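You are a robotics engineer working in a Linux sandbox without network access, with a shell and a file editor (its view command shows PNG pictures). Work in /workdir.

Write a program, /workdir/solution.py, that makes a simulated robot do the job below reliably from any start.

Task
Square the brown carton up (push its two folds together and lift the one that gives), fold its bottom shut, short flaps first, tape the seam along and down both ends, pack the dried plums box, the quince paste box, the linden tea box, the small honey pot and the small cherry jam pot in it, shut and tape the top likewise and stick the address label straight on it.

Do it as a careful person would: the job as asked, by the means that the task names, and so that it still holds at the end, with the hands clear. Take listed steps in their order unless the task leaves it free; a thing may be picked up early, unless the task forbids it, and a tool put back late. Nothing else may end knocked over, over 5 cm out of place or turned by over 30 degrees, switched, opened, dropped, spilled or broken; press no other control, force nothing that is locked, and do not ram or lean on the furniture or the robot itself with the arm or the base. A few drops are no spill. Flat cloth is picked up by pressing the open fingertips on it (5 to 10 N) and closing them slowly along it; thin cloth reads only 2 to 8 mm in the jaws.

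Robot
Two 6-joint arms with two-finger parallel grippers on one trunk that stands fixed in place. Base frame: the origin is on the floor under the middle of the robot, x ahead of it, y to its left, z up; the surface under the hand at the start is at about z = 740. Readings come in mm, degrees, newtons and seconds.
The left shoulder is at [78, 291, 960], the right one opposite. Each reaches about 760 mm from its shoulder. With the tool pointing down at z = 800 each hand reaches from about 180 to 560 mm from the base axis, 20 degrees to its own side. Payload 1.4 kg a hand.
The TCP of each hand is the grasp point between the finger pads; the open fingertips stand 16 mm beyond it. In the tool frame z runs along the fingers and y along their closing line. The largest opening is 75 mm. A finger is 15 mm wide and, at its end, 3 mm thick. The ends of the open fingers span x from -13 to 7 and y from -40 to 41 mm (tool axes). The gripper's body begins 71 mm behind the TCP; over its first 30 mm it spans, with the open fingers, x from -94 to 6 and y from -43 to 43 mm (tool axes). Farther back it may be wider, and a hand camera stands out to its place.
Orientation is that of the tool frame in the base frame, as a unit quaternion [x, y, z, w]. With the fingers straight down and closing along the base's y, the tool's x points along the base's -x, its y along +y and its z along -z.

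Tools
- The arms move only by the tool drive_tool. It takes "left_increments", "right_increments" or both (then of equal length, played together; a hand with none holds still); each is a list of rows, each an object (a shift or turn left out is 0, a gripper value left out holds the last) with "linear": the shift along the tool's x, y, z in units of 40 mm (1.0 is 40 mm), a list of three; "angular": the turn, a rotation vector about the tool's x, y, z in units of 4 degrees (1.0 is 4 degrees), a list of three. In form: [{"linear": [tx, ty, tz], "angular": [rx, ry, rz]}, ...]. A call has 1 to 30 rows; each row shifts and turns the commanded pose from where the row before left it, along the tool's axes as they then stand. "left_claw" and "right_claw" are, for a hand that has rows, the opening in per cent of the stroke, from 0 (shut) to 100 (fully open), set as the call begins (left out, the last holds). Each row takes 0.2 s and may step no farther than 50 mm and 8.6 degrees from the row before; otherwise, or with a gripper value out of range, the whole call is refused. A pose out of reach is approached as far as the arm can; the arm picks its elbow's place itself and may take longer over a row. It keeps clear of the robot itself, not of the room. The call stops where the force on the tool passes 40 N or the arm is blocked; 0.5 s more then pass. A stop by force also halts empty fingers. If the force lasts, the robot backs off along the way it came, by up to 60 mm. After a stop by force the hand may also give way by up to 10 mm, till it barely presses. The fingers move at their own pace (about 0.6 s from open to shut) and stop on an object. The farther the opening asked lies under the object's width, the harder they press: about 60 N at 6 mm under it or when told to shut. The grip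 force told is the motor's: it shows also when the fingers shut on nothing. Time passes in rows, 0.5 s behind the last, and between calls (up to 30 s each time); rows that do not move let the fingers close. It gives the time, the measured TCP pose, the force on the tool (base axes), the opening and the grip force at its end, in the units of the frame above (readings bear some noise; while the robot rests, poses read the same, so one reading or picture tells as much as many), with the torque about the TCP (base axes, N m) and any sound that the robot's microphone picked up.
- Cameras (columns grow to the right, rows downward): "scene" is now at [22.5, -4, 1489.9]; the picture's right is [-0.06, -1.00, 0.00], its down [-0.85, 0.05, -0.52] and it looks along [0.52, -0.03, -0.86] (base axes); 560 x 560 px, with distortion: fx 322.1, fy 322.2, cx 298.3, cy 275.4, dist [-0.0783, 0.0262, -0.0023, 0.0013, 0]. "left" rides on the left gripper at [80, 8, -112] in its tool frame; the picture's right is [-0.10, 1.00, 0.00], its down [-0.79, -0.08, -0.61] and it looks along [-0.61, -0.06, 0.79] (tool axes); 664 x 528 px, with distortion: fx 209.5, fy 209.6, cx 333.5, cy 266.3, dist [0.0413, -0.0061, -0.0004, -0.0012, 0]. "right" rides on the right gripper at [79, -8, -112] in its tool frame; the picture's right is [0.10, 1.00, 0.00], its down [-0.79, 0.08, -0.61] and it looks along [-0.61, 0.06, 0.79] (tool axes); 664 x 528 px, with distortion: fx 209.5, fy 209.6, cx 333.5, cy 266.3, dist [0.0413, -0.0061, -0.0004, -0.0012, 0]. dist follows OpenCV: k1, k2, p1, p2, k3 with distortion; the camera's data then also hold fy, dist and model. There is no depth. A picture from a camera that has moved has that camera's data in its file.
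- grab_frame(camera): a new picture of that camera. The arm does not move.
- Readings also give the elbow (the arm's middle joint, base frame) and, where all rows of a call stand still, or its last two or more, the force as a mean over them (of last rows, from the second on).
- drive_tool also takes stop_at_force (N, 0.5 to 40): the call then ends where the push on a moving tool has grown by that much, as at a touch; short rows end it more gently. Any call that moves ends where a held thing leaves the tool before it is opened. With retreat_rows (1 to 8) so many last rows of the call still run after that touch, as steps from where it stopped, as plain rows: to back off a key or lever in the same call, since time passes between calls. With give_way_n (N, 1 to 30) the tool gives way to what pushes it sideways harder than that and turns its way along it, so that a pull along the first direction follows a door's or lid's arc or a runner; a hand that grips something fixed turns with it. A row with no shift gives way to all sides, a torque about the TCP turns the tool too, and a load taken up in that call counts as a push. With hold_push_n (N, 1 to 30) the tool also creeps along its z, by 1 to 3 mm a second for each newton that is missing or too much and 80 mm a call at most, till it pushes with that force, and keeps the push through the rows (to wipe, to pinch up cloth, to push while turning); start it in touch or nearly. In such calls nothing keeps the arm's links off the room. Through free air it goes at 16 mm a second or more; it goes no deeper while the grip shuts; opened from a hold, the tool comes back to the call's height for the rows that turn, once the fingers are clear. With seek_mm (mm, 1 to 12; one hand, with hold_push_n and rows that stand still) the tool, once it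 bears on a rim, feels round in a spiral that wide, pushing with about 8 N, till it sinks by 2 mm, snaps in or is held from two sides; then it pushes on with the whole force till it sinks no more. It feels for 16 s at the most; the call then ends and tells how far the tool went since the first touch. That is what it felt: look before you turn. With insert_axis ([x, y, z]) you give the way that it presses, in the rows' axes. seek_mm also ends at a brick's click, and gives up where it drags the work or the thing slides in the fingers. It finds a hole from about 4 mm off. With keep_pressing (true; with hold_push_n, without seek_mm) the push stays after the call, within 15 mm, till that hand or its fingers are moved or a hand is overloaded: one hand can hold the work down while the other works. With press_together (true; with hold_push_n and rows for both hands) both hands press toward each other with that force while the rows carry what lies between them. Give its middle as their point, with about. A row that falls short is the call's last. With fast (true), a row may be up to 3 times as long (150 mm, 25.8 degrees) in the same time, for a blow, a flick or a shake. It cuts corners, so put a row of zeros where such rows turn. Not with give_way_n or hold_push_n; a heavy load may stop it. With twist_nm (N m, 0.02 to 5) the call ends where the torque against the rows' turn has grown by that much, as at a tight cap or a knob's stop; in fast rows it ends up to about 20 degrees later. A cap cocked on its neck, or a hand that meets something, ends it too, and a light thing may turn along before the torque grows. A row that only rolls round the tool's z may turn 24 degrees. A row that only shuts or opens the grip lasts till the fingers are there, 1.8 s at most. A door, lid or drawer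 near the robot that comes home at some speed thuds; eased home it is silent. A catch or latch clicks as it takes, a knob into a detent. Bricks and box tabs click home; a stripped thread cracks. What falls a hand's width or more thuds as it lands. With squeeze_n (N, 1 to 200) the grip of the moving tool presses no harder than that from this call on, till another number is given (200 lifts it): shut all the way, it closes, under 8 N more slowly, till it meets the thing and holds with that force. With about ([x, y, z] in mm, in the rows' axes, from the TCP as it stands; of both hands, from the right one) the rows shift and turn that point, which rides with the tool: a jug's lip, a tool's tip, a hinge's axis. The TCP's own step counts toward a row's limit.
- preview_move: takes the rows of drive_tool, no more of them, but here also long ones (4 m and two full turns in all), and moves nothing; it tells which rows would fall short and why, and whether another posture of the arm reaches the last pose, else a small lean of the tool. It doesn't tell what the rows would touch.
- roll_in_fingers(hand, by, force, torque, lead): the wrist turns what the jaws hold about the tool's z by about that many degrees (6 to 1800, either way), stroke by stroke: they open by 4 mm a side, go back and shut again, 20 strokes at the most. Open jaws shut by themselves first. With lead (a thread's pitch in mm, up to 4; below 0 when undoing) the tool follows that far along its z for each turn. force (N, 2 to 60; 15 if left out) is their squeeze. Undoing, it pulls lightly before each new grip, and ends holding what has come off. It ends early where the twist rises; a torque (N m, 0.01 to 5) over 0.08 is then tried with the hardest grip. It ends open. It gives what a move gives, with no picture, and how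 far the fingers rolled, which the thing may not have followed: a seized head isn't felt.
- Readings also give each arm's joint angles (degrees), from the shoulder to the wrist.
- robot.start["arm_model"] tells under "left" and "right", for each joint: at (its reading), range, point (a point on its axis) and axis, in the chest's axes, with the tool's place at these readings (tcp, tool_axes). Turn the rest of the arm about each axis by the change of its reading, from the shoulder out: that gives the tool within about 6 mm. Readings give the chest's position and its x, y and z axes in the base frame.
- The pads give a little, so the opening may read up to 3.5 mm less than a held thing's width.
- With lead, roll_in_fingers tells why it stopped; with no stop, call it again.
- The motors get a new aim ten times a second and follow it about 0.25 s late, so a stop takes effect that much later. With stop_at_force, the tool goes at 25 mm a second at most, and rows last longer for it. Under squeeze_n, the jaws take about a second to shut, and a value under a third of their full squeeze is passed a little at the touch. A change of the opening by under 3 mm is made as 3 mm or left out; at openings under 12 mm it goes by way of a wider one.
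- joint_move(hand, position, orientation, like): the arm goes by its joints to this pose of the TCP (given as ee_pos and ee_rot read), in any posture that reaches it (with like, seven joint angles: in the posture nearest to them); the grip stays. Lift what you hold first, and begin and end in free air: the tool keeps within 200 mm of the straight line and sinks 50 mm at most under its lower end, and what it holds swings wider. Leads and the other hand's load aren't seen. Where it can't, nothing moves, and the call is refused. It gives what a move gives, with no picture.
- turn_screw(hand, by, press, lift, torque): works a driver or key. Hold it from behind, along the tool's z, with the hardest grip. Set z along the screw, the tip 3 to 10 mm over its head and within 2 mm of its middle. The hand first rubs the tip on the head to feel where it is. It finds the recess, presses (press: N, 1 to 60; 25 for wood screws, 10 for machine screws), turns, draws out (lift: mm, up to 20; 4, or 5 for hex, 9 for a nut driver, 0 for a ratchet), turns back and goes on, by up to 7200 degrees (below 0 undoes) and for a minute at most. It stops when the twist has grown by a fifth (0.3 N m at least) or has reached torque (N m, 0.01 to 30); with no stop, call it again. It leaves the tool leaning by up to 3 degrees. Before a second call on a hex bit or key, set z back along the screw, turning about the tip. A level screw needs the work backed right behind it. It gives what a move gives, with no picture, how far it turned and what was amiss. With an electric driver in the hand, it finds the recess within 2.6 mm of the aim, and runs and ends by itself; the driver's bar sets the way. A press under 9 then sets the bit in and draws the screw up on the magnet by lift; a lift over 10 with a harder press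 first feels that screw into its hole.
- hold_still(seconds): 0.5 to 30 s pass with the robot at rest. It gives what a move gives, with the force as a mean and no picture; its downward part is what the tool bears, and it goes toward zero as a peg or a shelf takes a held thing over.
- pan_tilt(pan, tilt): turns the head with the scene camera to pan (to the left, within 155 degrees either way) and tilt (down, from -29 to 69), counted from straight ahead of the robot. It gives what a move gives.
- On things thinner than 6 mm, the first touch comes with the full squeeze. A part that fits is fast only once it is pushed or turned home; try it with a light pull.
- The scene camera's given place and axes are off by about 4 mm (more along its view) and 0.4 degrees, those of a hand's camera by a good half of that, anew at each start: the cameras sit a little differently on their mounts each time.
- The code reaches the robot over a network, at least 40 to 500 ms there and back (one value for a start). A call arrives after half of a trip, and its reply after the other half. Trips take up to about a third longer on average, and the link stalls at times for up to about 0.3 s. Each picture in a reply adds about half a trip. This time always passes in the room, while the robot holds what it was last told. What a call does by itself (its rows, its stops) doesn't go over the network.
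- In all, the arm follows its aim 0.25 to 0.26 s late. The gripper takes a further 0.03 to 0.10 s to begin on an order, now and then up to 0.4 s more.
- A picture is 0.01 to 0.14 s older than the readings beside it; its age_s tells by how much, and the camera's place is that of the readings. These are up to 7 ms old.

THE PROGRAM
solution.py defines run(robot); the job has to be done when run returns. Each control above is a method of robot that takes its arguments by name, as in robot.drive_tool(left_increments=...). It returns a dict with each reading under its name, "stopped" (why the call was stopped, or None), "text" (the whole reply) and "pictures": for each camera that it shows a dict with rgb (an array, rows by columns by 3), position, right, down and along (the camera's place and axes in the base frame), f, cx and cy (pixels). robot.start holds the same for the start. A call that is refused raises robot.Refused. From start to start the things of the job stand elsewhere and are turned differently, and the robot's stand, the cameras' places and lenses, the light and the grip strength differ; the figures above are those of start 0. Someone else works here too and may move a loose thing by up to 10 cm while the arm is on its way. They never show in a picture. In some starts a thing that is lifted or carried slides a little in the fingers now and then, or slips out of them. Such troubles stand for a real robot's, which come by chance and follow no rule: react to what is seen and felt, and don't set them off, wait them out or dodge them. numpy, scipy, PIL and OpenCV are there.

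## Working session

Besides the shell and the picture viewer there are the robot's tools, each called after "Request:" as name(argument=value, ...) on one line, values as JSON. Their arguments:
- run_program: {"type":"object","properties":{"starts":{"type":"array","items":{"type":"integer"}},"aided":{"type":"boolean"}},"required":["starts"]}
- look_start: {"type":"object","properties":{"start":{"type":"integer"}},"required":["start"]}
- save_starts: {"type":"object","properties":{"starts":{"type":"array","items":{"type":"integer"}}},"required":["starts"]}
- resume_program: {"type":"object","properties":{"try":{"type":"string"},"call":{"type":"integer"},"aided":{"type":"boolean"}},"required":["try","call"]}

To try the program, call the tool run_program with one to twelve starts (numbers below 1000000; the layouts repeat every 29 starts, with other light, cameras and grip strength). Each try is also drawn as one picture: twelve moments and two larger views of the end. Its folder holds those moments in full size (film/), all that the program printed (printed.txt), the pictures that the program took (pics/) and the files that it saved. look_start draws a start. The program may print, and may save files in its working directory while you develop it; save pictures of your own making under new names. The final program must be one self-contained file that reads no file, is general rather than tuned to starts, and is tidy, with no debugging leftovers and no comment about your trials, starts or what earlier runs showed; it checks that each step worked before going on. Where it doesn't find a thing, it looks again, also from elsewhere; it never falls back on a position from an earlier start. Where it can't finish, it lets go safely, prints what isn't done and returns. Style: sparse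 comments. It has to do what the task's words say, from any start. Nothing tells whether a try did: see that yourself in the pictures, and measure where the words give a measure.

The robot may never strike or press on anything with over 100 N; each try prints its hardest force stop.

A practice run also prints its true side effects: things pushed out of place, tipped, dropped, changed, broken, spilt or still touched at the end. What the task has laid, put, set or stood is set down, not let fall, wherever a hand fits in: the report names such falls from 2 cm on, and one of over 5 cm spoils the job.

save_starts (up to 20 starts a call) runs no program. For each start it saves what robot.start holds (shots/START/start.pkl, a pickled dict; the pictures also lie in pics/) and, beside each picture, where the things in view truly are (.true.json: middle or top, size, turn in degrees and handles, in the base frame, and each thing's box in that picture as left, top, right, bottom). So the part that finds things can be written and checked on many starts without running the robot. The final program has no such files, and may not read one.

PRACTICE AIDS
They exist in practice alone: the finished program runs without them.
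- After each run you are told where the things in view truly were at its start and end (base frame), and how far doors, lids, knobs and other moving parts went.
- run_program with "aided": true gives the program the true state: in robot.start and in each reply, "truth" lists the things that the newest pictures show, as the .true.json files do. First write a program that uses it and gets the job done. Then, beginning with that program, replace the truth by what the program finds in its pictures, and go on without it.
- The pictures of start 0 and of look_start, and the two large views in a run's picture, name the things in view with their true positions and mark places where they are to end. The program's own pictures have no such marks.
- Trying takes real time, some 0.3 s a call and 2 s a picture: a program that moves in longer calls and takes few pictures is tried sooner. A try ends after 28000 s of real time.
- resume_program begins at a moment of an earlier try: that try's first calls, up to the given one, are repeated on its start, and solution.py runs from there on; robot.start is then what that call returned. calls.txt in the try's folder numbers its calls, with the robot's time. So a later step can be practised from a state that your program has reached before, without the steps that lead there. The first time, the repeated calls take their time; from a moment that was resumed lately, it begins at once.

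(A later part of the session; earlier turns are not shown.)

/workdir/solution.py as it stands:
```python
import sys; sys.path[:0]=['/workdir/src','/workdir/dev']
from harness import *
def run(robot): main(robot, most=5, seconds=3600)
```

```bash
cd /workdir; cat src/i_taping.py
```

```text
from h_folding import *


# ---------------------------------------------------------------- taping and turning over

TAPING_GRASP = frame([25, 0, 27], turn(Y, -27) @ DOWN @ turn(Z, 180))
ROLLER, ROLLER_RADIUS, HUB = np.array([206., -33, 29]), 12, drum(100, 26, 36.5, 53, 54)
TOP_START = ROLLER_RADIUS * np.pi / 2      # distances along the roller's way, from the first edge
TOP_END = TOP_START + 2 * OUTSIDE[0]
LAST_WALL, TAIL = TOP_END + TOP_START, 47
CORNER_WIDTH, TURNING_HEIGHT = 62, TABLE + 198


def tape_way(distance):
    """The roller's axis and the way that it presses, in the carton's frame."""
    normal = turn(Y, np.interp(distance, [0, TOP_START, TOP_END, LAST_WALL], [0, 90, 90, 180])) @ X
    along = np.interp(distance, [TOP_START, TOP_END], [-OUTSIDE[0], OUTSIDE[0]])
    return xyz(along, 0, OUTSIDE[2] + np.minimum(distance, 0) - np.maximum(distance - LAST_WALL, 0)) - normal * ROLLER_RADIUS, normal


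def gun_at(box, distance, tilt, out=0.):
    axis, normal = tape_way(distance)
    return box @ tip_at(axis - normal * np.expand_dims(out, -1), np.c_[-Z, -X, Y] @ turn(Z, -tilt), ROLLER)


def roofs():
    """The open fingers astride the seam."""
    along, lean, flip = ways((60, 48, 72), (28, 20, 34), (180, 0))
    return tip_at(xyz(along, 0, OUTSIDE[2]), turn(Y, lean) @ DOWN @ turn(Z, flip)), np.abs(along - 60) * .15 + (lean > 28) * 3 + (flip == 0) * 8


def cornering(corner, way, share, out=0.):
    """The open fingers astride an upright edge; the hand dips toward the table before the carton is turned and after."""
    yaw, skew, flip, before, after = way
    inward = unit([-corner[0], -corner[1], 0])
    axes = turn(Z, yaw) @ pointing(inward, np.cross(Z, inward)) @ turn(Z, skew)
    middle = (OUTSIDE - np.abs(axes[..., 1]) * CORNER_WIDTH / 2) * [*corner, 0]
    return tip_at(middle, axes @ turn(Y, before * (1 - share) - after * share) @ turn(Z, flip), xyz(-1, 0, 14 + out))


def tumbling(box, goal, share, height):
    """The carton on its way to goal, turned over about a diagonal."""
    start, diagonal = spot(box), OUTSIDE * [1, -1, 0]
    step = spot(goal) - start - [0, 0, 2 * heading(diagonal)]
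    step[2] = wrap(step[2], 180)
    return stand(*np.moveaxis(start + np.multiply.outer(share, step), -1, 0), height) @ frame(axes=turn(diagonal, 180 * np.asarray(share)))


class Taper(Folder):
    def __init__(self, robot):
        super().__init__(robot)
        self.taped = False

    def plan_taping(self, box):
        first, last = ways((5, 10, 15), (-62, -56, -68))
        keys = ((-TAIL, first, 24), (-TAIL, first, 0), (TOP_START / 2, first, 8), (125, first, 0), (190, (first + last) / 2, 0),
                (TOP_END - 9, last, 0), (LAST_WALL, last, 4), (LAST_WALL + TAIL, last, 0), (LAST_WALL + TAIL, last, 28))
        poses, held = [gun_at(box, *key) @ TAPING_GRASP for key in keys], dict(thing=self.gun, grasp=TAPING_GRASP, width=22)
        room, way = self.pick(self.right, [(pose, solid(box)) for pose in poses], np.abs(first - 5) * .1 + np.abs(last + 62) * .4, **held)
        if room < 0:
            return room, None, None, None
        right = self.balls_at(self.right, np.array(poses)[:, way], **held)
        holds, cost = roofs()
        spare, roof = self.pick(self.left, [(lifted(box @ holds, 80), []), (box @ holds, [*solid(box), right[1], right[3]])], cost, width=75)
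        axes = ATTITUDES[ATTITUDES[:, 2, 2] < -.45]
        rests = np.concatenate([tip_at(apply(box, [along, -52, OUTSIDE[2]]), axes) for along in (10, -40, 60)])
        more, rest = self.pick(self.left, [(lifted(rests, 25), []), (rests, [*solid(box), right[5], right[7]])], rests[:, 2, 2] * 4 + 4, width=0)
        return min(room, spare, more), (first[way], last[way]), box @ holds[roof], rests[rest]

    def inspect_gun(self):
        """Measures with the hand's camera how the gun sits in the fingers."""
        def seat(values):
            return nudge(frame(TAPING_GRASP[:3, 3]), values) @ frame(-TAPING_GRASP[:3, 3])

        with self.right.as_if(load=np.zeros((0, 4))):
            view, gun = self.look('right'), self.right.pose @ inverse(TAPING_GRASP)
        fits = [fit([view], lambda v: moved(gun @ seat(v), HUB), [x, 0, 0, 0, pitch, 0], [6, 1.5, 3, 1.5, 6, 1.5], 'red', (24, 16, 10, 6, 4, 3), step=3)
                for x, pitch in ((0, 0), (12, 0), (0, 10), (0, -10))]
        values, share = next((found for found in fits if found[1] > .6), fits[0])
        if share > .6:
            self.right.hold(self.gun, inverse(seat(values)) @ TAPING_GRASP)
        if share <= .6 or (np.abs(values) > [18, 5, 10, 5, 10, 5]).any():
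            raise Trouble('the tape gun has slipped in the fingers')

    def roller(self, box):
        return apply(inverse(box) @ self.right.pose @ inverse(self.right.grasp), ROLLER)

    def felt(self, box, distance, flex):
        """The carton's frame by where the pressed roller rests."""
        axis, normal = tape_way(distance)
        return box @ frame(normal * ((self.roller(box) - axis) @ normal - flex))

    def roll(self, box, distances, tilts, forces, outs=0., step=3):
        """A few rows at a time, steering the roller back to its way."""
        arm, (distances, tilts, forces, outs) = self.right, np.broadcast_arrays(np.atleast_1d(distances), tilts, forces, outs)
        (axes, normals), poses = tape_way(distances), gun_at(box, distances, tilts, outs) @ arm.grasp
        ways = normals @ box[:3, :3].T
        loads = np.c_[ways, np.cross(apply(box, axes) - poses[:, :3, 3], ways)] * forces[:, None]
        for first in range(0, len(poses), step):
            last = min(first + step, len(poses)) - 1
            self.push((arm, poses[first:last + 1], loads[first:last + 1]), rest=0)
            arm.correct(apply(inverse(arm.grasp), ROLLER), ways[last] if forces[last] else None)
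            if (self.roller(box) - axes[last]) @ normals[last] > 14:
                raise Trouble('the roller has left the carton')

    def round_edge(self, box, first, last, tilt):
        """Through the air, as a pressed roller would shoot over the edge."""
        self.roll(box, first, tilt, [1.5, 0], [0, 2], step=2)
        self.roll(box, np.linspace(first, last, 10)[1:], tilt, 0, [4, 6, 6, 6, 6, 6, 5, 4, 3])
        self.roll(box, last, tilt, [0, 0, 1, 2.5, 4], [3, 1, 0, 0, 0], step=1)

    def lay_tape(self, tilts, roof, rest):
        """One strip up a wall, along the seam and down the other wall; whether each stretch was heard to run off unbroken."""
        def stretch(*way, **options):
            before = len(self.sounds)
            self.roll(box, *way, **options)
            heard.append('rip' in self.sounds[before:])

        box, left, right, (first, last), heard = self.box, self.left, self.right, tilts, []
        self.grip(left, 75)
        self.come(left, lifted(roof, 80))
        heights = np.arange(75, -1, -5)
        self.push((left, lifted(roof, heights), np.outer(np.interp(heights, [0, 45, 55], [20, 6, 0]), -Z)))
        if gap(roof, left.pose)[2] > 12:
            raise Trouble('the flaps do not go down')
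        self.blocks['carton'] = solid(box)
        self.come(right, gun_at(box, -TAIL, first, 24) @ right.grasp)
        self.inspect_gun()
        self.slide(right, gun_at(box, -TAIL, first, 14) @ right.grasp, mm=6)
        self.settle(right)
        self.roll(box, -TAIL, first, [0, 0, 0, 1, 2.5, 4, 4, 4], [9, 4, 0, 0, 0, 0, 0, 0], step=2)
        box, self.sounds = self.felt(box, -TAIL, 3), []
        stretch(np.linspace(3 - TAIL, -10, 12), first, 4)
        self.round_edge(box, -10, TOP_START + 11, first)
        stretch(np.arange(TOP_START + 16, 125, 5), first, 6, step=4)
        self.lean_on(left, 16, 0)
        self.slide(left, lifted(left.goal, 40))
        self.park(left)
        distances = np.linspace(125, TOP_END - 9, 24)
        stretch(distances, np.interp(distances, [130, TOP_END - 9], tilts), 6, step=4)
        self.roll(box, TOP_END - 9, last, [3, 1], step=2)
        box = self.felt(box, TOP_END - 9, 1)
        self.grip(left, 0)
        self.come(left, lifted(rest, 25))
        self.slide(left, rest, mm=5)
        self.lean_on(left, 0, 12)
        self.round_edge(box, TOP_END - 9, LAST_WALL + 15, last)
        stretch(np.linspace(LAST_WALL + 18, LAST_WALL + TAIL, 10), last, 4, step=2)
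        whole = all(heard) and 'snap' not in self.sounds
        self.roll(box, LAST_WALL + TAIL, last, [3, 2, 1, 0], step=2)
        self.roll(box, LAST_WALL + TAIL, last, 0, np.arange(4, 30, 5))
        self.lean_on(left, 12, 0)
        self.slide(left, lifted(rest, 40))
        self.park(left)
        return whole

    def tape_up(self, wish):
        self.see_box()
        self.sealed = min(self.angles[flap] for flap in LONG_FLAPS) > 80
        if self.sealed and self.taped:
            return True
        plan = self.ready(self.plan_taping, wish)
        self.see(self.gun)
        park = self.gun.pose
        self.take_up(self.gun, *self.choose_grasp(self.gun, TAPING_GRASP[None], TAPING_GRASP[None]))
        self.gun.set_aside = park
        self.inspect_gun()
        self.taped = self.lay_tape(*plan)
        self.seen.update(dict.fromkeys(SHORT_FLAPS, 90))
        self.note(self.box, dict.fromkeys(FLAPS, 90))
        self.put_down(self.right, park)

    def plan_turning(self, box, goal):
        turns = ways((-20, -10, 0, 10, 20), (-20, -10, 0, 10, 20), (0, 180), (0, 10, 20, 30, 40), (10, 20, 30, 40))
        cost = np.abs(turns[:2]).sum(0) * .15 + turns[3:].sum(0) * .03
        keys = [(0, ON_FLAPS, 45), (0, ON_FLAPS, 0), *[(share, TURNING_HEIGHT, 0) for share in np.linspace(0, 1, 7)], (1, ON_BOTTOM, 0), (1, ON_BOTTOM, 45)]
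        room, picked = ROOMY, []
        for arm, corner in (self.left, (1, -1)), (self.right, (-1, 1)):
            stages = [(pose @ cornering(corner, turns, share, out), moved(pose, [cuboid(-OUTSIDE - Z * FLAP, OUTSIDE)]))
                      for share, height, out in keys for pose in [tumbling(box, goal, share, height)]]
            spare, way = self.pick(arm, stages, cost, excuse=24, width=CORNER_WIDTH)
            room = min(room, spare)
            picked.append((arm, corner, turns[:, way]))
            if room < 0:
                break
        return room, picked

    def plan_turn_over(self, box):
        leeway, wish = self.gauge(FOOT, ['carton'], 10), [420, 0, spot(box)[2] - 62]
        return self.site(leeway, *around(wish, (90, 90, 24)), lambda goal: self.plan_turning(box, goal)[0], tries=6)

    def turn_over(self):
        """Between the open fingers of both hands, which hold two opposite edges."""
        self.see_box()
        if not self.sealed:
            return True
        goal, = self.ready(self.plan_turn_over, [440, 0, 130])
        box, (_, picked) = self.box, self.plan_turning(self.box, goal)

        def both(shares, heights, outs, forces):
            shares, heights, outs, forces = np.broadcast_arrays(np.atleast_1d(shares), heights, outs, forces)
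            poses = tumbling(box, goal, shares, heights)
            self.push(*[(arm, poses @ cornering(corner, way, shares, outs), poses[:, :3, :3] @ unit(OUTSIDE * [*corner, 0]) * -forces[:, None])
                        for arm, corner, way in picked], regardless=True)

        for arm, corner, way in picked:
            self.grip(arm, CORNER_WIDTH)
            self.come(arm, box @ cornering(corner, way, 0, 45))
        both(0, ON_FLAPS, np.linspace(38, 0, 7), 0)
        both(0, ON_FLAPS, 0, np.linspace(0, 7, 5)[1:])
        both(0, np.linspace(ON_FLAPS, TURNING_HEIGHT, 9)[1:], 0, 7)
        both(np.linspace(0, 1, 31)[1:], TURNING_HEIGHT, 0, 7)
        both(1, np.linspace(TURNING_HEIGHT, ON_BOTTOM - 3, 16)[1:], 0, 7)
        self.sealed, self.taped, self.seen = False, False, dict.fromkeys(FLAPS, 0.)
        self.note(lifted(goal, ON_BOTTOM - TABLE), self.seen)
        both(1, ON_BOTTOM, 0, np.linspace(7, 0, 5)[1:])
        both(1, ON_BOTTOM, np.linspace(5, 45, 6), 0)
```

```bash
cd /workdir; cat src/j_job.py; cat dev/harness.py
```

```text
from i_taping import *


# ---------------------------------------------------------------- the job

LANE = {'left': 310, 'right': 370}      # things keep so far from the middle, out of the carton's way
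# in the carton: the fingertips' x and y, what the thing rests on, the hand's lean to the side, how far the thing reaches past the tips
SLOTS = {'dried plums box': (-28, -36, 0, -20, 22), 'linden tea box': (-28, 24, 0, 5, 20), 'honey pot': (30, -33, 0, -20, 0),
         'cherry jam pot': (30, 24, 0, 5, 0), 'quince paste box': (-26, 20, 43, 2, -20)}
PACKING_LEAN, PACKING_DEPTH, FLOOR = 12, 14, 7 - OUTSIDE[2]
LABEL_HALF, LABEL_FREE = 57, 97
DABS = xyz([12, 0, -11, -22, -33, -43, -50, -50, -50, 22, 32, 42, 50, 50, 50], [0, 24, -24, 0, 24, -24, -26, 0, 26, -24, 24, 0, 26, 0, -26], 0)


def packing_grasps(thing):
    grasp = tip_at([-SLOTS[thing.name][4], 0, thing.size[2] - PACKING_DEPTH], turn(Y, -PACKING_LEAN) @ DOWN)
    return frame(axes=turn(Z, np.arange(0, 360, 15 if thing.round else 180))) @ grasp


def lowering(box, thing, lean, sway, share):
    """The tool on its way from above the flaps (share 0) down to the thing's slot (1)."""
    x, y, bed, side, _ = SLOTS[thing.name]
    below = thing.size[2] - PACKING_DEPTH
    bottom = FLOOR + bed + 1 + below * np.cos(np.radians(side)) + thing.size[1] / 2 * np.sin(np.radians(abs(side)))
    top, entry = HALF[2] + FLAP + below + 24, max(40, bottom + 25)
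    place = [np.interp(share, [0, .6, .85, 1], values) for values in ([x * .6, x, x, x], [y * .3, y * .7, y, y], [top, entry, bottom + 18, bottom])]
    late = np.minimum(share / .6, 1)
    return box @ tip_at(xyz(*place), turn(X, sway + (side - sway) * late) @ turn(Z, 180 * (x < 0)) @ turn(Y, (lean - PACKING_LEAN) * late - lean) @ DOWN)


def laying(site, height, out=0):
    """The label's frame at the fingertips. Its far end meets the carton first and stays there while the hand comes down."""
    reach = np.sqrt(LABEL_FREE ** 2 - np.minimum(height, 66) ** 2) if not out else LABEL_FREE + out
    return site @ frame(xyz(LABEL_HALF - reach, 0, height), turn(Y, 32))


class Job(Taper):
    def __init__(self, robot):
        super().__init__(robot)
        self.gun_home, self.gun_grasp, self.packed, self.labelled = None, None, set(), None

    def reserve_gun_park(self):
        gun, places = self.gun, ways(range(200, 640, 15), range(-640, -300, 15), range(-180, 180, 10)).T
        self.gun_home, (self.gun_grasp, _) = gun.pose, self.choose_grasp(gun, *grasps(gun))
        corners = np.vstack([apply(pose, HULL * half) for pose, half in gun.body])
        inmost = (stand(*places.T)[:, 1] @ np.c_[corners, np.ones(len(corners))].T).max(1)
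        pots = [thing for thing in self.goods if thing.round]
        middles = (stand(*places.T) @ np.r_[gun.middle, 1])[:, :2]
        crowding = sum(np.linalg.norm(middles - thing.pose[:2, 3], axis=1) < 150 for thing in pots)
        cost = np.clip(inmost + LANE['right'] + 10, 0, None) * 2 + crowding * 15
        gun.set_aside = self.free_site(gun, places, cost, [self.gun_grasp, TAPING_GRASP], [thing.name for thing in pots] + ['carton'])
        self.reserved = moved(gun.set_aside, [(pose, half + 18) for pose, half in gun.body])
        return True

    def set_aside(self, thing):
        """Moves one of the goods out of the way, or nearer, if need be."""
        self.see(thing)
        arm, here = self.arm_for(thing), spot(thing.pose)
        side, lane = SIGN[arm.side], LANE[arm.side]
        if thing.set_aside is not None and np.linalg.norm(gap(thing.set_aside, thing.pose)[:2]) < 25:
            return True
        clear = self.gauge(thing.body, list(self.blocks), 99, self.reserved)(here)[0] > 0
        if clear and side * here[1] > lane - 20 and self.plan_taking(thing, thing.pose, packing_grasps(thing))[0] > 7:
            return True
        if self.plan_taking(thing, thing.pose, grasps(thing)[0])[0] < 2:
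            return self.coax(thing)
        tool, grasp = self.choose_grasp(thing, *grasps(thing))
        places = ways(range(200, 640, 15), np.arange(200, 660, 15) * side, range(0, 360, 30)).T
        cost = np.clip(lane + 30 - side * places[:, 1], 0, None) * 2 + np.linalg.norm(places[:, :2] - here[:2], axis=1) * .1
        cost += np.clip(np.linalg.norm(places[:, :2] - arm.points[0, :2], axis=1) - 440, 0, None)
        thing.set_aside = self.free_site(thing, places, cost, [grasp, packing_grasps(thing)])
        self.take_up(thing, tool, grasp)
        self.put_down(arm, thing.set_aside)

    def move_gun(self, goal):
        self.see(self.gun)
        if (np.abs(gap(self.gun.pose, goal)[[0, 1, 5]]) < [20, 20, 10]).all():
            self.reserved = []
            return True
        self.take_up(self.gun, self.gun_grasp, self.gun_grasp)
        self.put_down(self.right, goal)

    def plan_packing(self, box, thing):
        lean, sway = ways((12, 20, 28, 36), (0, -10, -20, -30))
        stages = [(lowering(box, thing, lean, sway, share), panels(box, self.angles)) for share in (0, .2, .4, .6, 1)]
        room, way = self.pick(self.arm_for(thing), stages, lean * .1 + np.abs(sway - SLOTS[thing.name][3]) * .1, width=thing.size[1] + 4)
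        return room + 3, lean[way], sway[way]

    def pack(self, thing):
        self.see_box()
        if thing.name in self.packed:
            if self.find(self.look(), thing) is None:
                return True
            self.packed.remove(thing.name)
        arm = self.arm_for(thing)
        lean, sway = self.ready(lambda box: self.plan_packing(box, thing), [390, 0, 90])
        self.see(thing)
        grips = packing_grasps(thing)
        if self.plan_taking(thing, thing.pose, grips)[0] < 2:
            thing.set_aside = None
            return self.set_aside(thing) and False
        self.take_up(thing, *self.choose_grasp(thing, grips, grips))
        path = lowering(self.box, thing, lean, sway, np.linspace(0, 1, 21))
        self.come(arm, path[0])
        self.check_held(arm)
        self.push((arm, path[:18]))
        self.settle(arm, times=2)
        self.push((arm, path[18:]))
        self.packed.add(thing.name)
        self.grip(arm, arm.width + 9, squeeze_n=200)
        arm.hold(None)
        self.slide(arm, back(path[-1], 18), *path[12::-2])

    def plan_label(self, box, pinch):
        """Along the seam, on the far flap if there is room."""
        sites = box @ frame(xyz(0, [-33, 33], OUTSIDE[2]), turn(Z, 180))
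        poses = np.array([laying(sites, height, out) @ pinch for height, out in ((100, 0), (66, 0), (6, 0), (10, 30), (46, 60))])
        room, side = self.pick(self.left, [(pose, solid(box)) for pose in poses], np.array([0, 14]), excuse=20, width=10)
        if room < 0:
            return room, None, None
        room, site, poses = min(room, (ROOMY, 5)[side]), sites[side], poses[:, side]
        (axes, cost), left = pressing((0, 12, 24, 36)), list(self.balls_at(self.left, poses[2:], width=10))
        stages = [(tip_at(apply(site, DABS[0] + Z * 30), axes), left[:1]), (tip_at(apply(site, DABS[0]), axes), left + solid(box))]
        spare, way = self.pick(self.right, stages + [(tip_at(point, axes), solid(box)) for point in apply(site, DABS[[6, 8, 12, 14]])], cost)
        return min(room, spare), site, axes[way]

    def take_label(self):
        """By the edge that overhangs the feeder. Gives the plan for laying it."""
        label, left = self.label, self.left
        self.see(label)
        dip, slant, flip = ways((25, 33, 41), (0, -15, 15, -30, 30), (0, 180))
        pinches = tip_at(np.zeros(3), turn(Z, slant) @ pointing(X, Z) @ turn(Z, flip))
        grips = frame(xyz(13 - LABEL_HALF - 7 * np.abs(np.sin(np.radians(slant))), 0, 75), turn(Y, dip)) @ pinches
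        lifting = frame([[-5, 0, 20], [-10, 0, 50], [-20, 0, 110]])
        stages = [(label.pose @ shift @ grips, moved(label.pose, label.body[:1])) for shift in (frame(-X * 35), np.eye(4), *lifting[1:])]
        room, way = self.pick(left, stages, (dip - 25) * .3 + np.abs(slant) * .15, [label.name], excuse=20, width=24)
        enough(room, 'take the label')
        self.reserved = moved(self.gun_home, [(pose, half + 25) for pose, half in self.gun.body])
        plan = self.ready(lambda box: self.plan_label(box, pinches[way]), [450, -60, 120], (150, 180, 48))
        self.see(label)
        pose = label.pose
        self.grip(left, 24)
        self.come(left, pose @ frame(-X * 35) @ grips[way])
        self.confirm(left, label)
        self.slide(left, pose @ frame(-X * 20) @ grips[way], pose @ grips[way], mm=5)
        self.settle(left)
        self.grip(left, 0)
        self.slide(left, *pose @ lifting @ grips[way], mm=4)
        return pinches[way], *plan

    def inspect_label(self, pinch):
        """The tool's pose on the label, which may have slid in the fingers."""
        def model(values):
            near = held @ stand(*values[:3], 0) @ frame(axes=turn(X, values[3]) @ turn(Y, values[4] * .5))
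            far = near @ frame(X * 50, turn(Y, values[4] * .8))
            return [block(part @ frame(X * 25), [50, 76, .4]) for part in (near, far)]

        held = self.left.pose @ inverse(pinch)
        outlooks = self.outlooks(self.right, apply(held, X * 50), 200, 320, (10, 10, 0))
        if not len(outlooks):
            return pinch
        eyes = apply(inverse(held), (self.right.forward(outlooks) @ self.right.lens)[:, :3, 3]) - X * 50
        self.travel(self.right, outlooks[(eyes @ [.3, 0, 1] / np.linalg.norm(eyes, axis=1)).argmax()])
        view = self.look('right')
        fits = [fit([view], model, [0, 0, yaw, 0, 12], [6, 6, 8, 2, 4], 'white', (16, 10, 6, 4, 3), step=4) for yaw in (0, 12, -12)]
        values, share = max(fits, key=lambda found: found[1])
        if share < .3:
            raise Trouble('the label is not in the hand')
        return inverse(stand(*values[:3], 0)) @ pinch if share > .6 and (np.abs(values[:3]) > [6, 5, 2]).any() else pinch

    def stick_label(self):
        left, right = self.left, self.right
        self.see_box()
        if self.labelled is not None:
            return self.check_label()
        pinch, site, axes = self.take_label()
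        left.load = np.array([[x, 0, 70, 32.] for x in (-16, 14)])
        self.come(left, laying(site, 100) @ pinch)
        pinch = self.inspect_label(pinch)
        left.hold(None)
        self.slide(left, *laying(site, np.arange(100, 65, -6)) @ pinch)
        self.settle(left)
        self.labelled = inverse(self.box) @ site
        self.push((left, laying(site, np.arange(62, 5, -4)) @ pinch))
        dabs = tip_at(apply(site, DABS), axes)
        self.grip(right, 0)
        self.come(right, lifted(dabs[0], 30))
        self.slide(right, dabs[0], mm=4)
        self.lean_on(right, 0, 8)
        self.grip(left, 10)
        self.slide(left, laying(site, 10, 30) @ pinch, mm=3)
        self.slide(left, laying(site, 46, 60) @ pinch)
        self.park(left)
        self.lean_on(right, 8, 0)
        for dab in dabs[1:]:
            way = route([right.goal, lifted(right.goal, 16), lifted(dab, 16)], 8) + list(lifted(dab, [12, 8, 4, 0, 0, 0, 0, 0, 0]))
            self.push((right, way, np.outer(np.r_[np.zeros(len(way) - 5), 4, 7, 7, 3, 0], -Z)), rest=0)
        self.slide(right, lifted(dabs[-1], 35))

    def check_label(self):
        site = self.box @ self.labelled
        values, share = fit([self.look()], lambda v: [block(site @ stand(*v, 0), [114, 76, .4])], np.zeros(3), [12, 12, 8], 'white', (10, 6, 4, 3, 2), step=4)
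        if share < .5 or abs(values[2]) > 5:
            raise Trouble('the label does not lie straight on the carton')
        return True

    def let_go(self):
        """Puts down what is held and gets both hands clear."""
        for arm in self.arms.values():
            with suppress(Trouble, self.robot.Refused):
                self.drive({arm: [arm.aim]}, {arm: [np.zeros(6)]})
                if arm.thing:
                    self.slide(arm, lifted(arm.goal, 30))
            with suppress(Trouble, self.robot.Refused):
                if arm.thing is self.gun:
                    self.put_down(arm, self.gun.set_aside)
                elif arm.thing:
                    places = ways(range(200, 640, 15), np.arange(100, 660, 15) * SIGN[arm.side], range(0, 360, 30)).T
                    self.put_down(arm, self.free_site(arm.thing, places, np.abs(np.abs(places[:, 1]) - 400), [arm.grasp]))
                elif np.abs(arm.aim - PARKED).max() > 3:
                    self.release(arm, min(75, arm.width + 25) if arm.width > arm.asked + 1.2 else arm.asked, 50)
        with suppress(Trouble, self.robot.Refused):
            self.park()

    def attempt(self, step, *details):
        """Each step first looks whether it is done, so it is repeated till it says so."""
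        reason = 'it does not come out right'
        for _ in range(7):
            try:
                if step(*details):
                    return
            except (Trouble, self.robot.Refused) as trouble:
                reason = trouble
                self.let_go()
        raise Trouble(reason)

    def steps(self):
        def closing(end):
            yield 'fold the short flaps of the ' + end, self.fold_short
            yield 'fold a long flap of the ' + end, self.fold_long, (0, 1), [470, -115, 98]
            yield 'fold the other long flap of the ' + end, self.fold_long, (0, -1), [490, -135, 132]
            yield 'tape the ' + end, self.tape_up, [490, -135, 132]

        yield 'find the things', self.survey
        yield 'find a place for the tape gun', self.reserve_gun_park
        for thing in sorted(self.goods, key=lambda thing: thing.pose[0, 3]):
            yield 'move the %s out of the way' % thing.name, self.set_aside, thing
        yield 'move the tape gun out of the way', self.move_gun, self.gun.set_aside
        yield 'square the carton up', self.square_up
        yield 'stand the carton up', self.stand_up
        yield from closing('bottom')
        yield 'turn the carton over', self.turn_over
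        for thing in self.goods:
            yield 'pack the ' + thing.name, self.pack, thing
        yield from closing('top')
        yield 'stick the label on', self.stick_label
        yield 'put the tape gun back', self.move_gun, self.gun_home


def run(robot):
    job = Job(robot)
    for name, *step in job.steps():
        try:
            job.attempt(*step)
        except Trouble as trouble:
            print('Not done: %s, and what follows (%s).' % (name, trouble))
            return
    print('Done.')
"""sim harness: solution.py = `from harness import *` + `def run(robot): main(robot, until=...)`.
log.txt (log), marks.pkl (checkpoints: resume at the call named by 'MARK'), cases.pkl (perception cases), world.pkl"""
import warnings; warnings.simplefilter("ignore")
import sys,pickle,glob,traceback,time,os,copy; sys.path[:0]=['/workdir/src','/workdir/dev']
from spy import *
from j_job import *
from old import truth_box
from ds import thing_truth,thing_err
np.set_printoptions(precision=1,suppress=True,linewidth=190)
def append(name,x):
    with open(name,'ab') as f: pickle.dump(x,f)
def items(name):
    with open(name,'rb') as f:
        while True:
            try: yield pickle.load(f)
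            except EOFError: return
def describe(R): z=R[:3,2]; return '(lean %.0f to %.0f, x to %.0f/%.0f)'%(np.degrees(np.arccos(-z[2])),heading(z),heading(R[:3,0]),np.degrees(np.arcsin(R[2,0])))
def where(): return '<'.join('%s:%d'%(f.name,f.lineno) for f in traceback.extract_stack()[::-1] if '/src/' in f.filename and 'motion' not in f.filename)[:110]
def state(j): return pickle.dumps({k:v for k,v in vars(j).items() if k not in('robot','reply','scene','shots','now')})
class Dev(Job):
    shots=None; now={}
    def say(s,*a): log('%5d %5.0f'%(s.robot.n,s.robot.time),*a)
    def look(s,c='scene'):
        n=s.robot.n; v=super().look(c)
        if s.robot.n>n:
            g=s.robot.last; s.now={t['name']:t for t in g.get('truth') or []}
            s.shot=(c,pack_picture(g['pictures'][c]),{h:(a.read_q,a.read_pose,a.width) for h,a in s.arms.items()},s.now,s.robot.n)
        if s.shots is not None: s.shots.append(s.shot)
        return v
    def case(s,kind,call,*args):
        if s.shots is not None: return call()
        shot=vars(s).pop('shot',None); before=state(s); s.shot=shot; s.shots=[]
        try: return call()
        finally: append('cases.pkl',(kind,args,before,s.shots)); s.shots=None
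    def true_box(s,tag='',camera=None):
        if camera: s.look(camera)
        fl=' '.join('%s%s=%.0f'%(n.split()[2][0],n.split()[3][0],t['now']) for n,t in sorted(s.now.items()) if n.endswith(('flap','wall')) and 'now' in t)
        if s.box is not None and s.now.get('brown carton inside'):
            t=s.now['brown carton inside']; return s.say('   truth',tag,t['top'][:2],'%.0f'%(t['yaw']%180),fl)
        try: B,a,U,an=truth_box(s.now)
        except Exception: return s.say('   truth',tag,fl)
        if U is None: s.say('   truth',tag,'tube %.0f'%a,B[:3,3],'x',B[:3,0]*100,'z',B[:3,2]*100)
        else: s.say('   truth',tag,spot(U),'z %.1f skew %.0f'%(U[2,3],a-90),[an.get(f) for f in FLAPS])
    def see_box(s):
        want=spot(s.box),[round(s.angles[f]) for f in FLAPS]
        s.case('box',super().see_box); s.say('  box',spot(s.box),[round(s.angles[f]) for f in FLAPS],'expected',*want); s.true_box()
    def see_tube(s):
        want=spot(s.base); s.case('tube',super().see_tube); s.say('  tube',spot(s.base),'%.0f'%s.opening,'expected',want)
        w=s.now.get('brown carton')
        if w: s.say('   truth base',w['centre'],'%.1f'%wrap(w['yaw']+90,180),[t['now'] for n,t in s.now.items() if n.endswith('wall')])
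    def see(s,*things):
        s.case('see',lambda:Job.see(s,*things),[t.name for t in things])
        for t in things: s.say('  see',t.name,spot(t.pose),'err',thing_err(s.now,t))
    def confirm(s,arm,t):
        before=spot(t.pose); s.case('confirm',lambda:Job.confirm(s,arm,t),arm.side,t.name); s.say('  confirm',t.name,'moved',spot(t.pose)-before,'err',thing_err(s.now,t))
    def grip(s,arm,mm,**k):
        w=super().grip(arm,mm,**k)
        if mm==0 and w>.05: s.say('  grip',arm.side,w)
        return w
    verbose=False
    def drive(s,paths,leads=None,**k):
        try: return super().drive(paths,leads,**k)
        finally:
            w=where()
            for a in paths:
                e=gap(a.goal,a.pose); drift=np.linalg.norm(gap(a.sent,a.read_pose)[:3])
                if s.verbose in(True,'snap') or np.linalg.norm(e[:3])>14 and k.get('rest')!=0: s.say('     ',a.side[0],w[:48],a.pose[:3,3].round(),'err',e.round(),'lag %.0f'%drift)
            if s.verbose=='snap' and 'settle' not in [f.name for f in traceback.extract_stack()] and k.get('rest')!=0: s.snap()
    def snap(s,*cams):
        for c in cams or ['scene']: g=s.robot.grab_frame(camera=c); s.now={t['name']:t for t in g.get('truth') or []}
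        s.true_box('snap')
    def put_down(s,arm,pose): s.say('  put',arm.thing.name,spot(pose)); super().put_down(arm,pose)
    def carry(s,p): s.say('  carry',p[0],p[-1]); super().carry(p)
    def drag(s,h,p,*a,**k): r=super().drag(h,p,*a,**k); s.say('  drag',p[0],spot(r)); return r
    def inspect_gun(s):
        try: super().inspect_gun()
        finally: s.say('  gun in hand',gap(np.eye(4),TAPING_GRASP@inverse(s.right.grasp)),'roller',apply(TAPING_GRASP@inverse(s.right.grasp),ROLLER)-ROLLER)
    def inspect_label(s,p):
        import j_job; F=j_job.fit; out=[]
        def spy(*a,**k): out.append(F(*a,**k)); return out[-1]
        j_job.fit=spy
        try: return s.case('label',lambda:Job.inspect_label(s,p),p)
        finally: j_job.fit=F; t=s.now.get('address label'); s.say('  label in hand',[(v.round(1),round(h,2)) for v,h in out],'truth',t and (t['centre'],t['yaw']),'held',spot(s.left.pose@inverse(p)))
    def check_label(s):
        t=s.now.get('address label'); s.say('  label truth in box',t and (apply(inverse(s.box),t['centre']),wrap(t['yaw']+90-spot(s.box)[2],180),t.get('tilt')),'planned',s.labelled[:2,3]); return s.case('stuck',super().check_label)
    def felt(s,box,*a): r=super().felt(box,*a); s.say('  felt',apply(inverse(box),r[:3,3])); return r
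    trace=None
    def take(s,r):
        n=len(s.sounds); super().take(r)
        if s.trace is not None: s.trace.append('(%.0f,%.0f,%.0f)'%tuple(s.roller(s.box))+''.join(x[0].upper() for x in s.sounds[n:]))
        return r
    def roll(s,box,d,*a,**k):
        s.trace=[]
        try: super().roll(box,d,*a,**k)
        finally: s.say('    ',*s.trace); s.trace=None
    def lay_tape(s,*a): r=super().lay_tape(*a); s.say('  tape',a[0],r,len(s.sounds),'snap' in s.sounds); return r
    def ready(s,plan,*a):
        r=super().ready(plan,*a); s.say('  ready room %.0f'%plan(s.box)[0]); return r
    def let_go(s):
        e=sys.exc_info()
        if e[1]: s.say('TROUBLE',repr(e[1])[:200],'<'.join('%s:%d'%(f.name,f.lineno) for f in traceback.extract_tb(e[2])[::-1] if '/src/' in f.filename)); s.troubles+=1
        s.snap('left','right','scene')
        if s.troubles>s.most: raise StopIteration
        super().let_go()
    def survey(s):
        r=s.case('survey',super().survey); s.say('offsets',s.left.offset,s.right.offset)
        st=copy.deepcopy({k:v for k,v in s.robot.start.items() if k!='truth'})
        for c in st['pictures'].values(): c.pop('rgb')
        pickle.dump((st,s.table,s.leaflet,s.base@inverse(LOWER_WALL),{t.name:t.pose for t in(s.gun,s.label,*s.goods)}),open('world.pkl','wb')); return r
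def resumed(robot):
    r=robot.start
    for f in sorted(glob.glob('/workdir/runs/*/marks.pkl'))[::-1]:
        for t,pos,n,index,blob in items(f):
            if abs(t-r['time'])<.06 and np.allclose(pos,[*r['left_ee_pos'],*r['right_ee_pos']],atol=.3): log('resumed',f,n); return n,index,pickle.loads(blob)
    raise RuntimeError('no mark')
def main(robot,until=None,most=3,cls=None,seconds=5000,after=None,verbose=False):
    t0=time.time(); spy=Spy(robot); cls=cls or Dev; first=0
    if robot.start['time']>0:
        spy.n,first,saved=resumed(robot); spy.start=pickle.load(open('/workdir/shots/12/start.pkl','rb')); j=cls(spy)
        for t,new in zip([saved['gun'],saved['label'],*saved['goods']],all_things()):
            vars(t).update({k:v for k,v in vars(new).items() if k not in vars(t) or k in('marks','body','second','tint','sign')})
        for h in SIDES: vars(saved['arms'][h]).update({k:v for k,v in vars(j.arms[h]).items() if k not in vars(saved['arms'][h])})
        vars(j).update(saved); j.take(robot.start)
    else: j=cls(spy)
    j.troubles,j.most,j.verbose=0,most,verbose; name=''
    def marked(index,name,step):
        def call(*a):
            if spy.time>seconds: raise StopIteration
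            j.wait(.5); shot=vars(j).pop('shot',None); r=j.reply
            append('marks.pkl',(r['time'],[*r['left_ee_pos'],*r['right_ee_pos']],spy.n,index,state(j))); j.say('MARK',index,name)
            return step(*a)
        return call
    gone=[t for t in j.goods if t.pose is None and first]
    for t in gone: t.pose=np.eye(4)
    try:
        for index,(name,step,*details) in enumerate(j.steps()):
            if index<first: continue
            while gone: gone.pop().pose=None
            if until and name.startswith(until): break
            j.attempt(marked(index,name,step),*details)
        else: name='ALL DONE'
        if after: after(j)
    except StopIteration: name='GAVE UP at '+name
    except Trouble as e: name='FAILED %s: %s'%(name,e)
    except Exception: log(traceback.format_exc()); name='CRASH in '+name
    j.say('END',name); print('%s; troubles %d; sim %.0f s, real %.0f s'%(name,j.troubles,spy.time,time.time()-t0))
```

```bash
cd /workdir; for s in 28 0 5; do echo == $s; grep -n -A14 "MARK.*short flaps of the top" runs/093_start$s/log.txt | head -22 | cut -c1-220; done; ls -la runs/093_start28
```

```text
== 28
175:  716  1191 MARK 20 fold the short flaps of the top
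176-  717  1191   box [406.7  12.2  67.2] [0, 0, 5, 0] expected [406.8  12.2  67.3] [0, 0, 5, 0]
177-  717  1191    truth  
178-  717  1191   ready room 14
179-   TEXT 730 stopped in row 4 (right hand): the force on the tool passed its limit at 42 N (the readings are from after the stop); the commanded pose is now the me
180-  730  1222 TROUBLE Trouble('stopped in row 4 (right hand): the force on the tool passed its limit at 42 N (the readings are from after the stop); the commanded pose is now the measured one') drive:67<push:91<fold_sh
181-  733  1222    truth snap [408.5  14.8  66.6] z 792.3 skew -0 [2.4, 1.6, 4.8, -1.0]
182:  746  1246 MARK 20 fold the short flaps of the top
183-  747  1246   box [409.   13.7  66.5] [0, 0, 5, 0] expected [406.7  12.2  67.2] [0, 0, 5, 0]
184-  747  1246    truth  
185-  747  1246   ready room 14
186-   TEXT 761 stopped in row 3 (right hand): the force on the tool passed its limit at 40 N (the readings are from after the stop); the commanded pose is now the me
187-  761  1278 TROUBLE Trouble('stopped in row 3 (right hand): the force on the tool passed its limit at 40 N (the readings are from after the stop); the commanded pose is now the measured one') drive:67<push:91<fold_sh
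188-  764  1278    truth snap [408.5  15.5  66.5] z 792.3 skew -0 [2.4, 2.5, 4.8, -1.0]
189:  777  1302 MARK 20 fold the short flaps of the top
190-  778  1302   box [409.   13.8  66.5] [0, 0, 5, 0] expected [409.   13.7  66.5] [0, 0, 5, 0]
191-  778  1302    truth  
192-  778  1302   ready room 14
193-   TEXT 795 stopped in row 3 (right hand): the force on the tool passed its limit at 41 N (the readings are from after the stop); the commanded pose is now the me
194-  795  1335 TROUBLE Trouble('stopped in row 3 (right hand): the force on the tool passed its limit at 41 N (the readings are from after the stop); the commanded pose is now the measured one') drive:67<push:91<fold_sh
195-  798  1335    truth snap [408.5  15.5  66.5] z 792.3 skew -0 [2.4, 2.5, 4.8, -1.0]
196:  811  1359 MARK 20 fold the short flaps of the top
== 0
182:  745  1224 MARK 20 fold the short flaps of the top
183-  746  1224   box [407.4  -1.7  56.2] [0, 0, 4, 0] expected [407.3  -1.9  56.2] [0, 0, 4, 0]
184-  746  1224    truth  
185-  746  1224   ready room 14
186-   TEXT 762 stopped in row 6 (right hand): the force on the tool passed its limit at 45 N (the readings are from after the stop); the commanded pose is now the me
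187-  762  1260 TROUBLE Trouble('stopped in row 6 (right hand): the force on the tool passed its limit at 45 N (the readings are from after the stop); the commanded pose is now the measured one') drive:67<push:91<fold_sh
188-  765  1260    truth snap [409.4  -1.   56.4] z 792.2 skew -2 [2.4, 1.6, 4.3, -0.6]
189:  778  1284 MARK 20 fold the short flaps of the top
190-  779  1284   box [407.8  -1.2  56.1] [0, 0, 4, 0] expected [407.4  -1.7  56.2] [0, 0, 4, 0]
191-  779  1284    truth  
192-  779  1284   ready room 14
193-   TEXT 794 stopped in row 5 (right hand): the force on the tool passed its limit at 42 N (the readings are from after the stop); the commanded pose is now the me
194-  794  1318 TROUBLE Trouble('stopped in row 5 (right hand): the force on the tool passed its limit at 42 N (the readings are from after the stop); the commanded pose is now the measured one') drive:67<push:91<fold_sh
195-  797  1318    truth snap [409.9  -1.   56.2] z 792.2 skew -2 [2.4, 2.4, 4.3, -0.6]
196:  810  1342 MARK 20 fold the short flaps of the top
197-  811  1342   box [408.   -1.1  56. ] [0, 0, 4, 0] expected [407.8  -1.2  56.1] [0, 0, 4, 0]
198-  811  1342    truth  
199-  811  1342   ready room 15
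200-   TEXT 825 stopped in row 4 (right hand): the force on the tool passed its limit at 41 N (the readings are from after the stop); the commanded pose is now the me
201-  825  1374 TROUBLE Trouble('stopped in row 4 (right hand): the force on the tool passed its limit at 41 N (the readings are from after the stop); the commanded pose is now the measured one') drive:67<push:91<fold_sh
202-  828  1374    truth snap [409.9  -1.   56.2] z 792.2 skew -2 [2.4, 2.4, 4.3, -0.6]
203:  841  1398 MARK 20 fold the short flaps of the top
== 5
282: 1145  1985 MARK 20 fold the short flaps of the top
283- 1146  1985   box [419.4   2.3  90.9] [0, 0, 6, 0] expected [419.4   2.4  90.8] [0, 0, 6, 0]
284- 1146  1985    truth  
285- 1146  1985   ready room 14
286-   TEXT 1160 stopped in row 7 (left hand): the force on the tool passed its limit at 41 N (the readings are from after the stop); the commanded pose is now the mea
287- 1160  2022 TROUBLE Trouble('stopped in row 7 (left hand): the force on the tool passed its limit at 41 N (the readings are from after the stop); the commanded pose is now the measured one') drive:67<push:91<fold_sho
288- 1163  2022    truth snap [421.1   1.9  90.9] z 792.3 skew -0 [2.4, 2.5, 5.7, -0.0]
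289: 1176  2048 MARK 20 fold the short flaps of the top
290- 1177  2048   box [419.4   2.2  90.8] [0, 0, 6, 0] expected [419.4   2.3  90.9] [0, 0, 6, 0]
291- 1177  2048    truth  
292- 1177  2048   ready room 14
293-   TEXT 1188 stopped in row 8 (left hand): the force on the tool passed its limit at 42 N (the readings are from after the stop); the commanded pose is now the mea
294- 1188  2080 TROUBLE Trouble('stopped in row 8 (left hand): the force on the tool passed its limit at 42 N (the readings are from after the stop); the commanded pose is now the measured one') drive:67<push:91<fold_sho
295- 1191  2080    truth snap [421.3   2.2  90.8] z 792.3 skew -0 [2.4, 2.5, 5.7, -0.0]
296: 1204  2106 MARK 20 fold the short flaps of the top
297- 1205  2106   box [419.5   1.7  90.9] [0, 0, 6, 0] expected [419.4   2.2  90.8] [0, 0, 6, 0]
298- 1205  2106    truth  
299- 1205  2106   ready room 14
300-   TEXT 1218 stopped in row 7 (left hand): the force on the tool passed its limit at 42 N (the readings are from after the stop); the commanded pose is now the mea
301- 1218  2140 TROUBLE Trouble('stopped in row 7 (left hand): the force on the tool passed its limit at 42 N (the readings are from after the stop); the commanded pose is now the measured one') drive:67<push:91<fold_sho
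302- 1221  2140    truth snap [421.5   2.2  90.8] z 792.3 skew -0 [2.4, 2.5, 5.7, -0.0]
303- 1221  2140 END GAVE UP at fold the short flaps of the top
total 38524
drwxr-xr-x   2 agent agent     4096 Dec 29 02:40 .
drwxr-xr-x 125 agent agent     4096 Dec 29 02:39 ..
-rw-r--r--   1 agent agent    20758 Jan  1  1970 calls.txt
-rw-r--r--   1 agent agent 37359514 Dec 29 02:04 cases.pkl
-rw-r--r--   1 agent agent  1088150 Jan  1  1970 film.png
-rw-r--r--   1 agent agent    14183 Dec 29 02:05 log.txt
-rw-r--r--   1 agent agent   932961 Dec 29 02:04 marks.pkl
-rw-r--r--   1 agent agent       80 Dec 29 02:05 printed.txt
-rw-r--r--   1 agent agent      129 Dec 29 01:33 solution.py
-rw-r--r--   1 agent agent     6634 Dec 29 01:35 world.pkl
```

```bash
cd /workdir; sed -n 1,176p runs/093_start28/log.txt | grep -v "  see \|confirm\|grip \|truth  *$" | cut -c1-170
```

```text
    1     1 MARK 0 find the things
   90   120 offsets [-0.  -0.1  0.7 -2.4  0.3 -4.7] [ 0.1  0.7  0.3 -1.8  1.  -1. ]
   91   122 MARK 1 find a place for the tape gun
   92   124 MARK 2 move the quince paste box out of the way
   94   126 MARK 3 move the honey pot out of the way
   96   127 MARK 4 move the dried plums box out of the way
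  111   148   put dried plums box [380. 350. -60.]
  121   164 MARK 4 move the dried plums box out of the way
  125   170 MARK 5 move the linden tea box out of the way
  127   172 MARK 6 move the cherry jam pot out of the way
  147   198   put cherry jam pot [ 470. -455.   90.]
  157   215 MARK 6 move the cherry jam pot out of the way
  161   222 MARK 7 move the tape gun out of the way
  178   243   put tape gun [ 560. -535.   40.]
  187   259       r release:64<put_down:105<move_gun:81<attempt:230 [ 542. -543.  796.] err [ -3.   5. -15.   1.   2.   0.] lag 17
  188   260 MARK 7 move the tape gun out of the way
  193   267 MARK 8 square the carton up
  194   267   tube [401.9  62.7  30.7] 2 expected [402.   62.6  30.5]
  194   267    truth base [402.0, 63.0, 742.0] 31.0 []
  208   295   drag [440.2  -1.9  30.7] [ 420. -115.   12.]
  213   306   tube [415.3 -35.1  10. ] 2 expected [404.4 -41.6  12. ]
  213   306    truth base [415.0, -35.0, 742.0] 10.0 []
  240   373 MARK 8 square the carton up
  245   385   tube [417.7 -43.4  10. ] 95 expected [415.3 -35.1  10. ]
  245   385    truth base [416.0, -34.0, 742.0] 10.0 []
  246   387 MARK 9 stand the carton up
  247   387   tube [417.9 -44.3  10. ] 96 expected [417.7 -43.4  10. ]
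  247   387    truth base [416.0, -34.0, 742.0] 10.0 []
  265   424 MARK 9 stand the carton up
  270   434   box [395.1 -68.7  97.8] [5, 0, 0, 0] expected [400. -70.  98.] [0, 0, 0, 0]
  270   434    truth  [393.0, -65.0] 97 rb=-0
  271   436 MARK 10 fold the short flaps of the bottom
  272   436   box [395.1 -68.8  97.9] [5, 0, 0, 0] expected [395.1 -68.7  97.8] [5, 0, 0, 0]
  272   436    truth  [393.0, -65.0] 97 rb=-0
  272   436   ready room 14
  287   474 MARK 10 fold the short flaps of the bottom
  294   487   box [397.6 -70.9  97.4] [78, 78, -4, 0] expected [395.1 -68.8  97.9] [78, 78, 0, 0]
  294   487    truth  [395.0, -67.0] 97 
  295   489 MARK 11 fold a long flap of the bottom
  296   489   box [397.6 -70.9  97.4] [78, 78, -4, 0] expected [397.6 -70.9  97.4] [78, 78, -4, 0]
  296   489    truth  [395.0, -67.0] 97 
  296   489   ready room 10
  330   550 MARK 11 fold a long flap of the bottom
  334   558   box [401.8 -69.3  98.3] [86, 86, 34, 0] expected [397.6 -70.9  97.4] [86, 86, 40, 0]
  334   558    truth  [399.0, -65.0] 97 
  335   559 MARK 12 fold the other long flap of the bottom
  336   559   box [401.8 -69.3  98.3] [86, 86, 34, 0] expected [401.8 -69.3  98.3] [86, 86, 34, 0]
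  336   559    truth  [399.0, -65.0] 97 
  336   559   ready room 11
  354   594 MARK 12 fold the other long flap of the bottom
  358   602   box [407.  -79.   99.1] [86, 86, 29, 40] expected [401.8 -69.3  98.3] [86, 86, 34, 40]
  358   602    truth  [407.0, -77.0] 98 
  359   603 MARK 13 tape the bottom
  360   603   box [406.8 -79.1  99.2] [86, 86, 29, 40] expected [407.  -79.   99.1] [86, 86, 29, 40]
  360   603    truth  [407.0, -77.0] 98 
  360   603   carry [406.8 -79.1  99.2] [ 475. -150.  132.]
  382   641   box [ 474.4 -146.7  134.4] [86, 86, 29, 40] expected [ 475. -150.  132.] [86, 86, 29, 40]
  382   641    truth  [472.0, -145.0] 134 
  382   641   ready room 13
  398   664       r take_up:86<tape_up:165<attempt:230 [ 578. -510.  766.] err [ -1.  12. -16.   2.   1.   0.] lag 53
  399   665       r take_up:87<tape_up:165<attempt:230 [ 578. -510.  793.] err [ -1.  12. -19.   2.   1.   1.] lag 56
  401   666   gun in hand [10.2 -0.2  2.3 -0.9 -4.7 -0. ] roller [ 7.1  0.4 19.7]
  417   695   gun in hand [ 8.1  0.1 -0.3 -0.   0.1 -0.1] roller [ 8.1 -0.3 -0.6]
  426   705      (-127,1,-5) (-123,1,7) (-120,1,6) (-120,1,6)
  426   705   felt [2.7 0.  0. ]
  430   710      (-119,1,20)R (-119,1,23) (-119,1,31) (-119,1,42)R
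  431   711      (-125,0,42)
  434   715      (-131,-7,62) (-117,-0,62) (-96,-1,67)
  439   719      (-97,-1,67) (-98,-0,67) (-100,-1,67) (-99,-1,67) (-99,-1,66)
  444   726      (-97,-1,65)R (-66,-1,65)R (-40,-1,65)R (-21,-2,65)R (-6,-0,65)R
  454   744      (22,4,65)R (34,0,65) (49,0,65)R (67,1,64)R (84,4,64)R (104,6,64)R
  455   745      (103,4,66)
  455   745   felt [0.  0.  2.6]
  463   759      (106,0,71)
  466   763      (132,-6,65) (135,-1,53) (131,-2,41)
  471   767      (132,-3,42) (130,-2,41) (128,0,41) (125,2,41) (124,3,42)
  476   772      (124,3,37) (124,4,30)R (124,4,19) (124,3,14) (124,3,9)
  478   774      (125,2,9) (127,1,7)
  480   777      (144,1,5) (158,0,6)
  484   787   tape (np.float64(5.0), np.float64(-62.0)) True 13 False
  484   787   put tape gun [ 562.  -538.1   40.5]
   TEXT 486 heard: snap
  494   812 MARK 13 tape the bottom
  497   816   box [ 474.4 -147.   134.3] [90, 90, 85, 95] expected [ 474.4 -146.7  134.4] [90, 90, 90, 90]
  497   816    truth  [472.0, -146.0] 134 
  498   818 MARK 14 turn the carton over
  499   818   box [ 474.8 -147.6  134.4] [90, 90, 85, 95] expected [ 474.4 -147.   134.3] [90, 90, 85, 95]
  499   818    truth  [472.0, -146.0] 134 
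  518   852   drag [ 474.8 -147.6  134.4] [440.   0. 130.]
  523   861   box [440.   -3.2 130.8] [90, 90, 85, 95] expected [440.   0. 130.] [90, 90, 85, 95]
  523   861    truth  [442.0, -3.0] 131 
  523   861   ready room 8
  546   911 MARK 14 turn the carton over
  552   922   box [407.   12.4  67.1] [0, 0, 0, 0] expected [405.   15.   68.8] [0, 0, 0, 0]
  553   923 MARK 15 pack the dried plums box
  554   923   box [407.   12.4  67.2] [0, 0, 0, 0] expected [407.   12.4  67.1] [0, 0, 0, 0]
  554   923   ready room 13
  583   970 MARK 15 pack the dried plums box
  587   979   box [406.9  12.2  67.2] [0, 0, 5, 0] expected [407.   12.4  67.2] [0, 0, 0, 0]
  588   980 MARK 16 pack the linden tea box
  589   980   box [406.8  12.2  67.2] [0, 0, 5, 0] expected [406.9  12.2  67.2] [0, 0, 5, 0]
  589   980   ready room 13
  616  1028 MARK 16 pack the linden tea box
  620  1036   box [406.8  12.2  67.3] [0, 0, 5, 0] expected [406.8  12.2  67.2] [0, 0, 5, 0]
  621  1038 MARK 17 pack the honey pot
  622  1038   box [406.9  12.2  67.2] [0, 0, 5, 0] expected [406.8  12.2  67.3] [0, 0, 5, 0]
  622  1038   ready room 12
  647  1079 MARK 17 pack the honey pot
  650  1084   box [406.8  12.1  67.2] [0, 0, 5, 0] expected [406.9  12.2  67.2] [0, 0, 5, 0]
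  651  1086 MARK 18 pack the cherry jam pot
  652  1086   box [406.8  12.1  67.2] [0, 0, 5, 0] expected [406.8  12.1  67.2] [0, 0, 5, 0]
  652  1086   ready room 12
  681  1133 MARK 18 pack the cherry jam pot
  684  1138   box [407.   12.4  67.2] [0, 0, 5, 0] expected [406.8  12.1  67.2] [0, 0, 5, 0]
  685  1140 MARK 19 pack the quince paste box
  686  1140   box [406.9  12.2  67.2] [0, 0, 5, 0] expected [407.   12.4  67.2] [0, 0, 5, 0]
  686  1140   ready room 11
  711  1181 MARK 19 pack the quince paste box
  715  1190   box [406.8  12.2  67.3] [0, 0, 5, 0] expected [406.9  12.2  67.2] [0, 0, 5, 0]
  716  1191 MARK 20 fold the short flaps of the top
  717  1191   box [406.7  12.2  67.2] [0, 0, 5, 0] expected [406.8  12.2  67.3] [0, 0, 5, 0]
```

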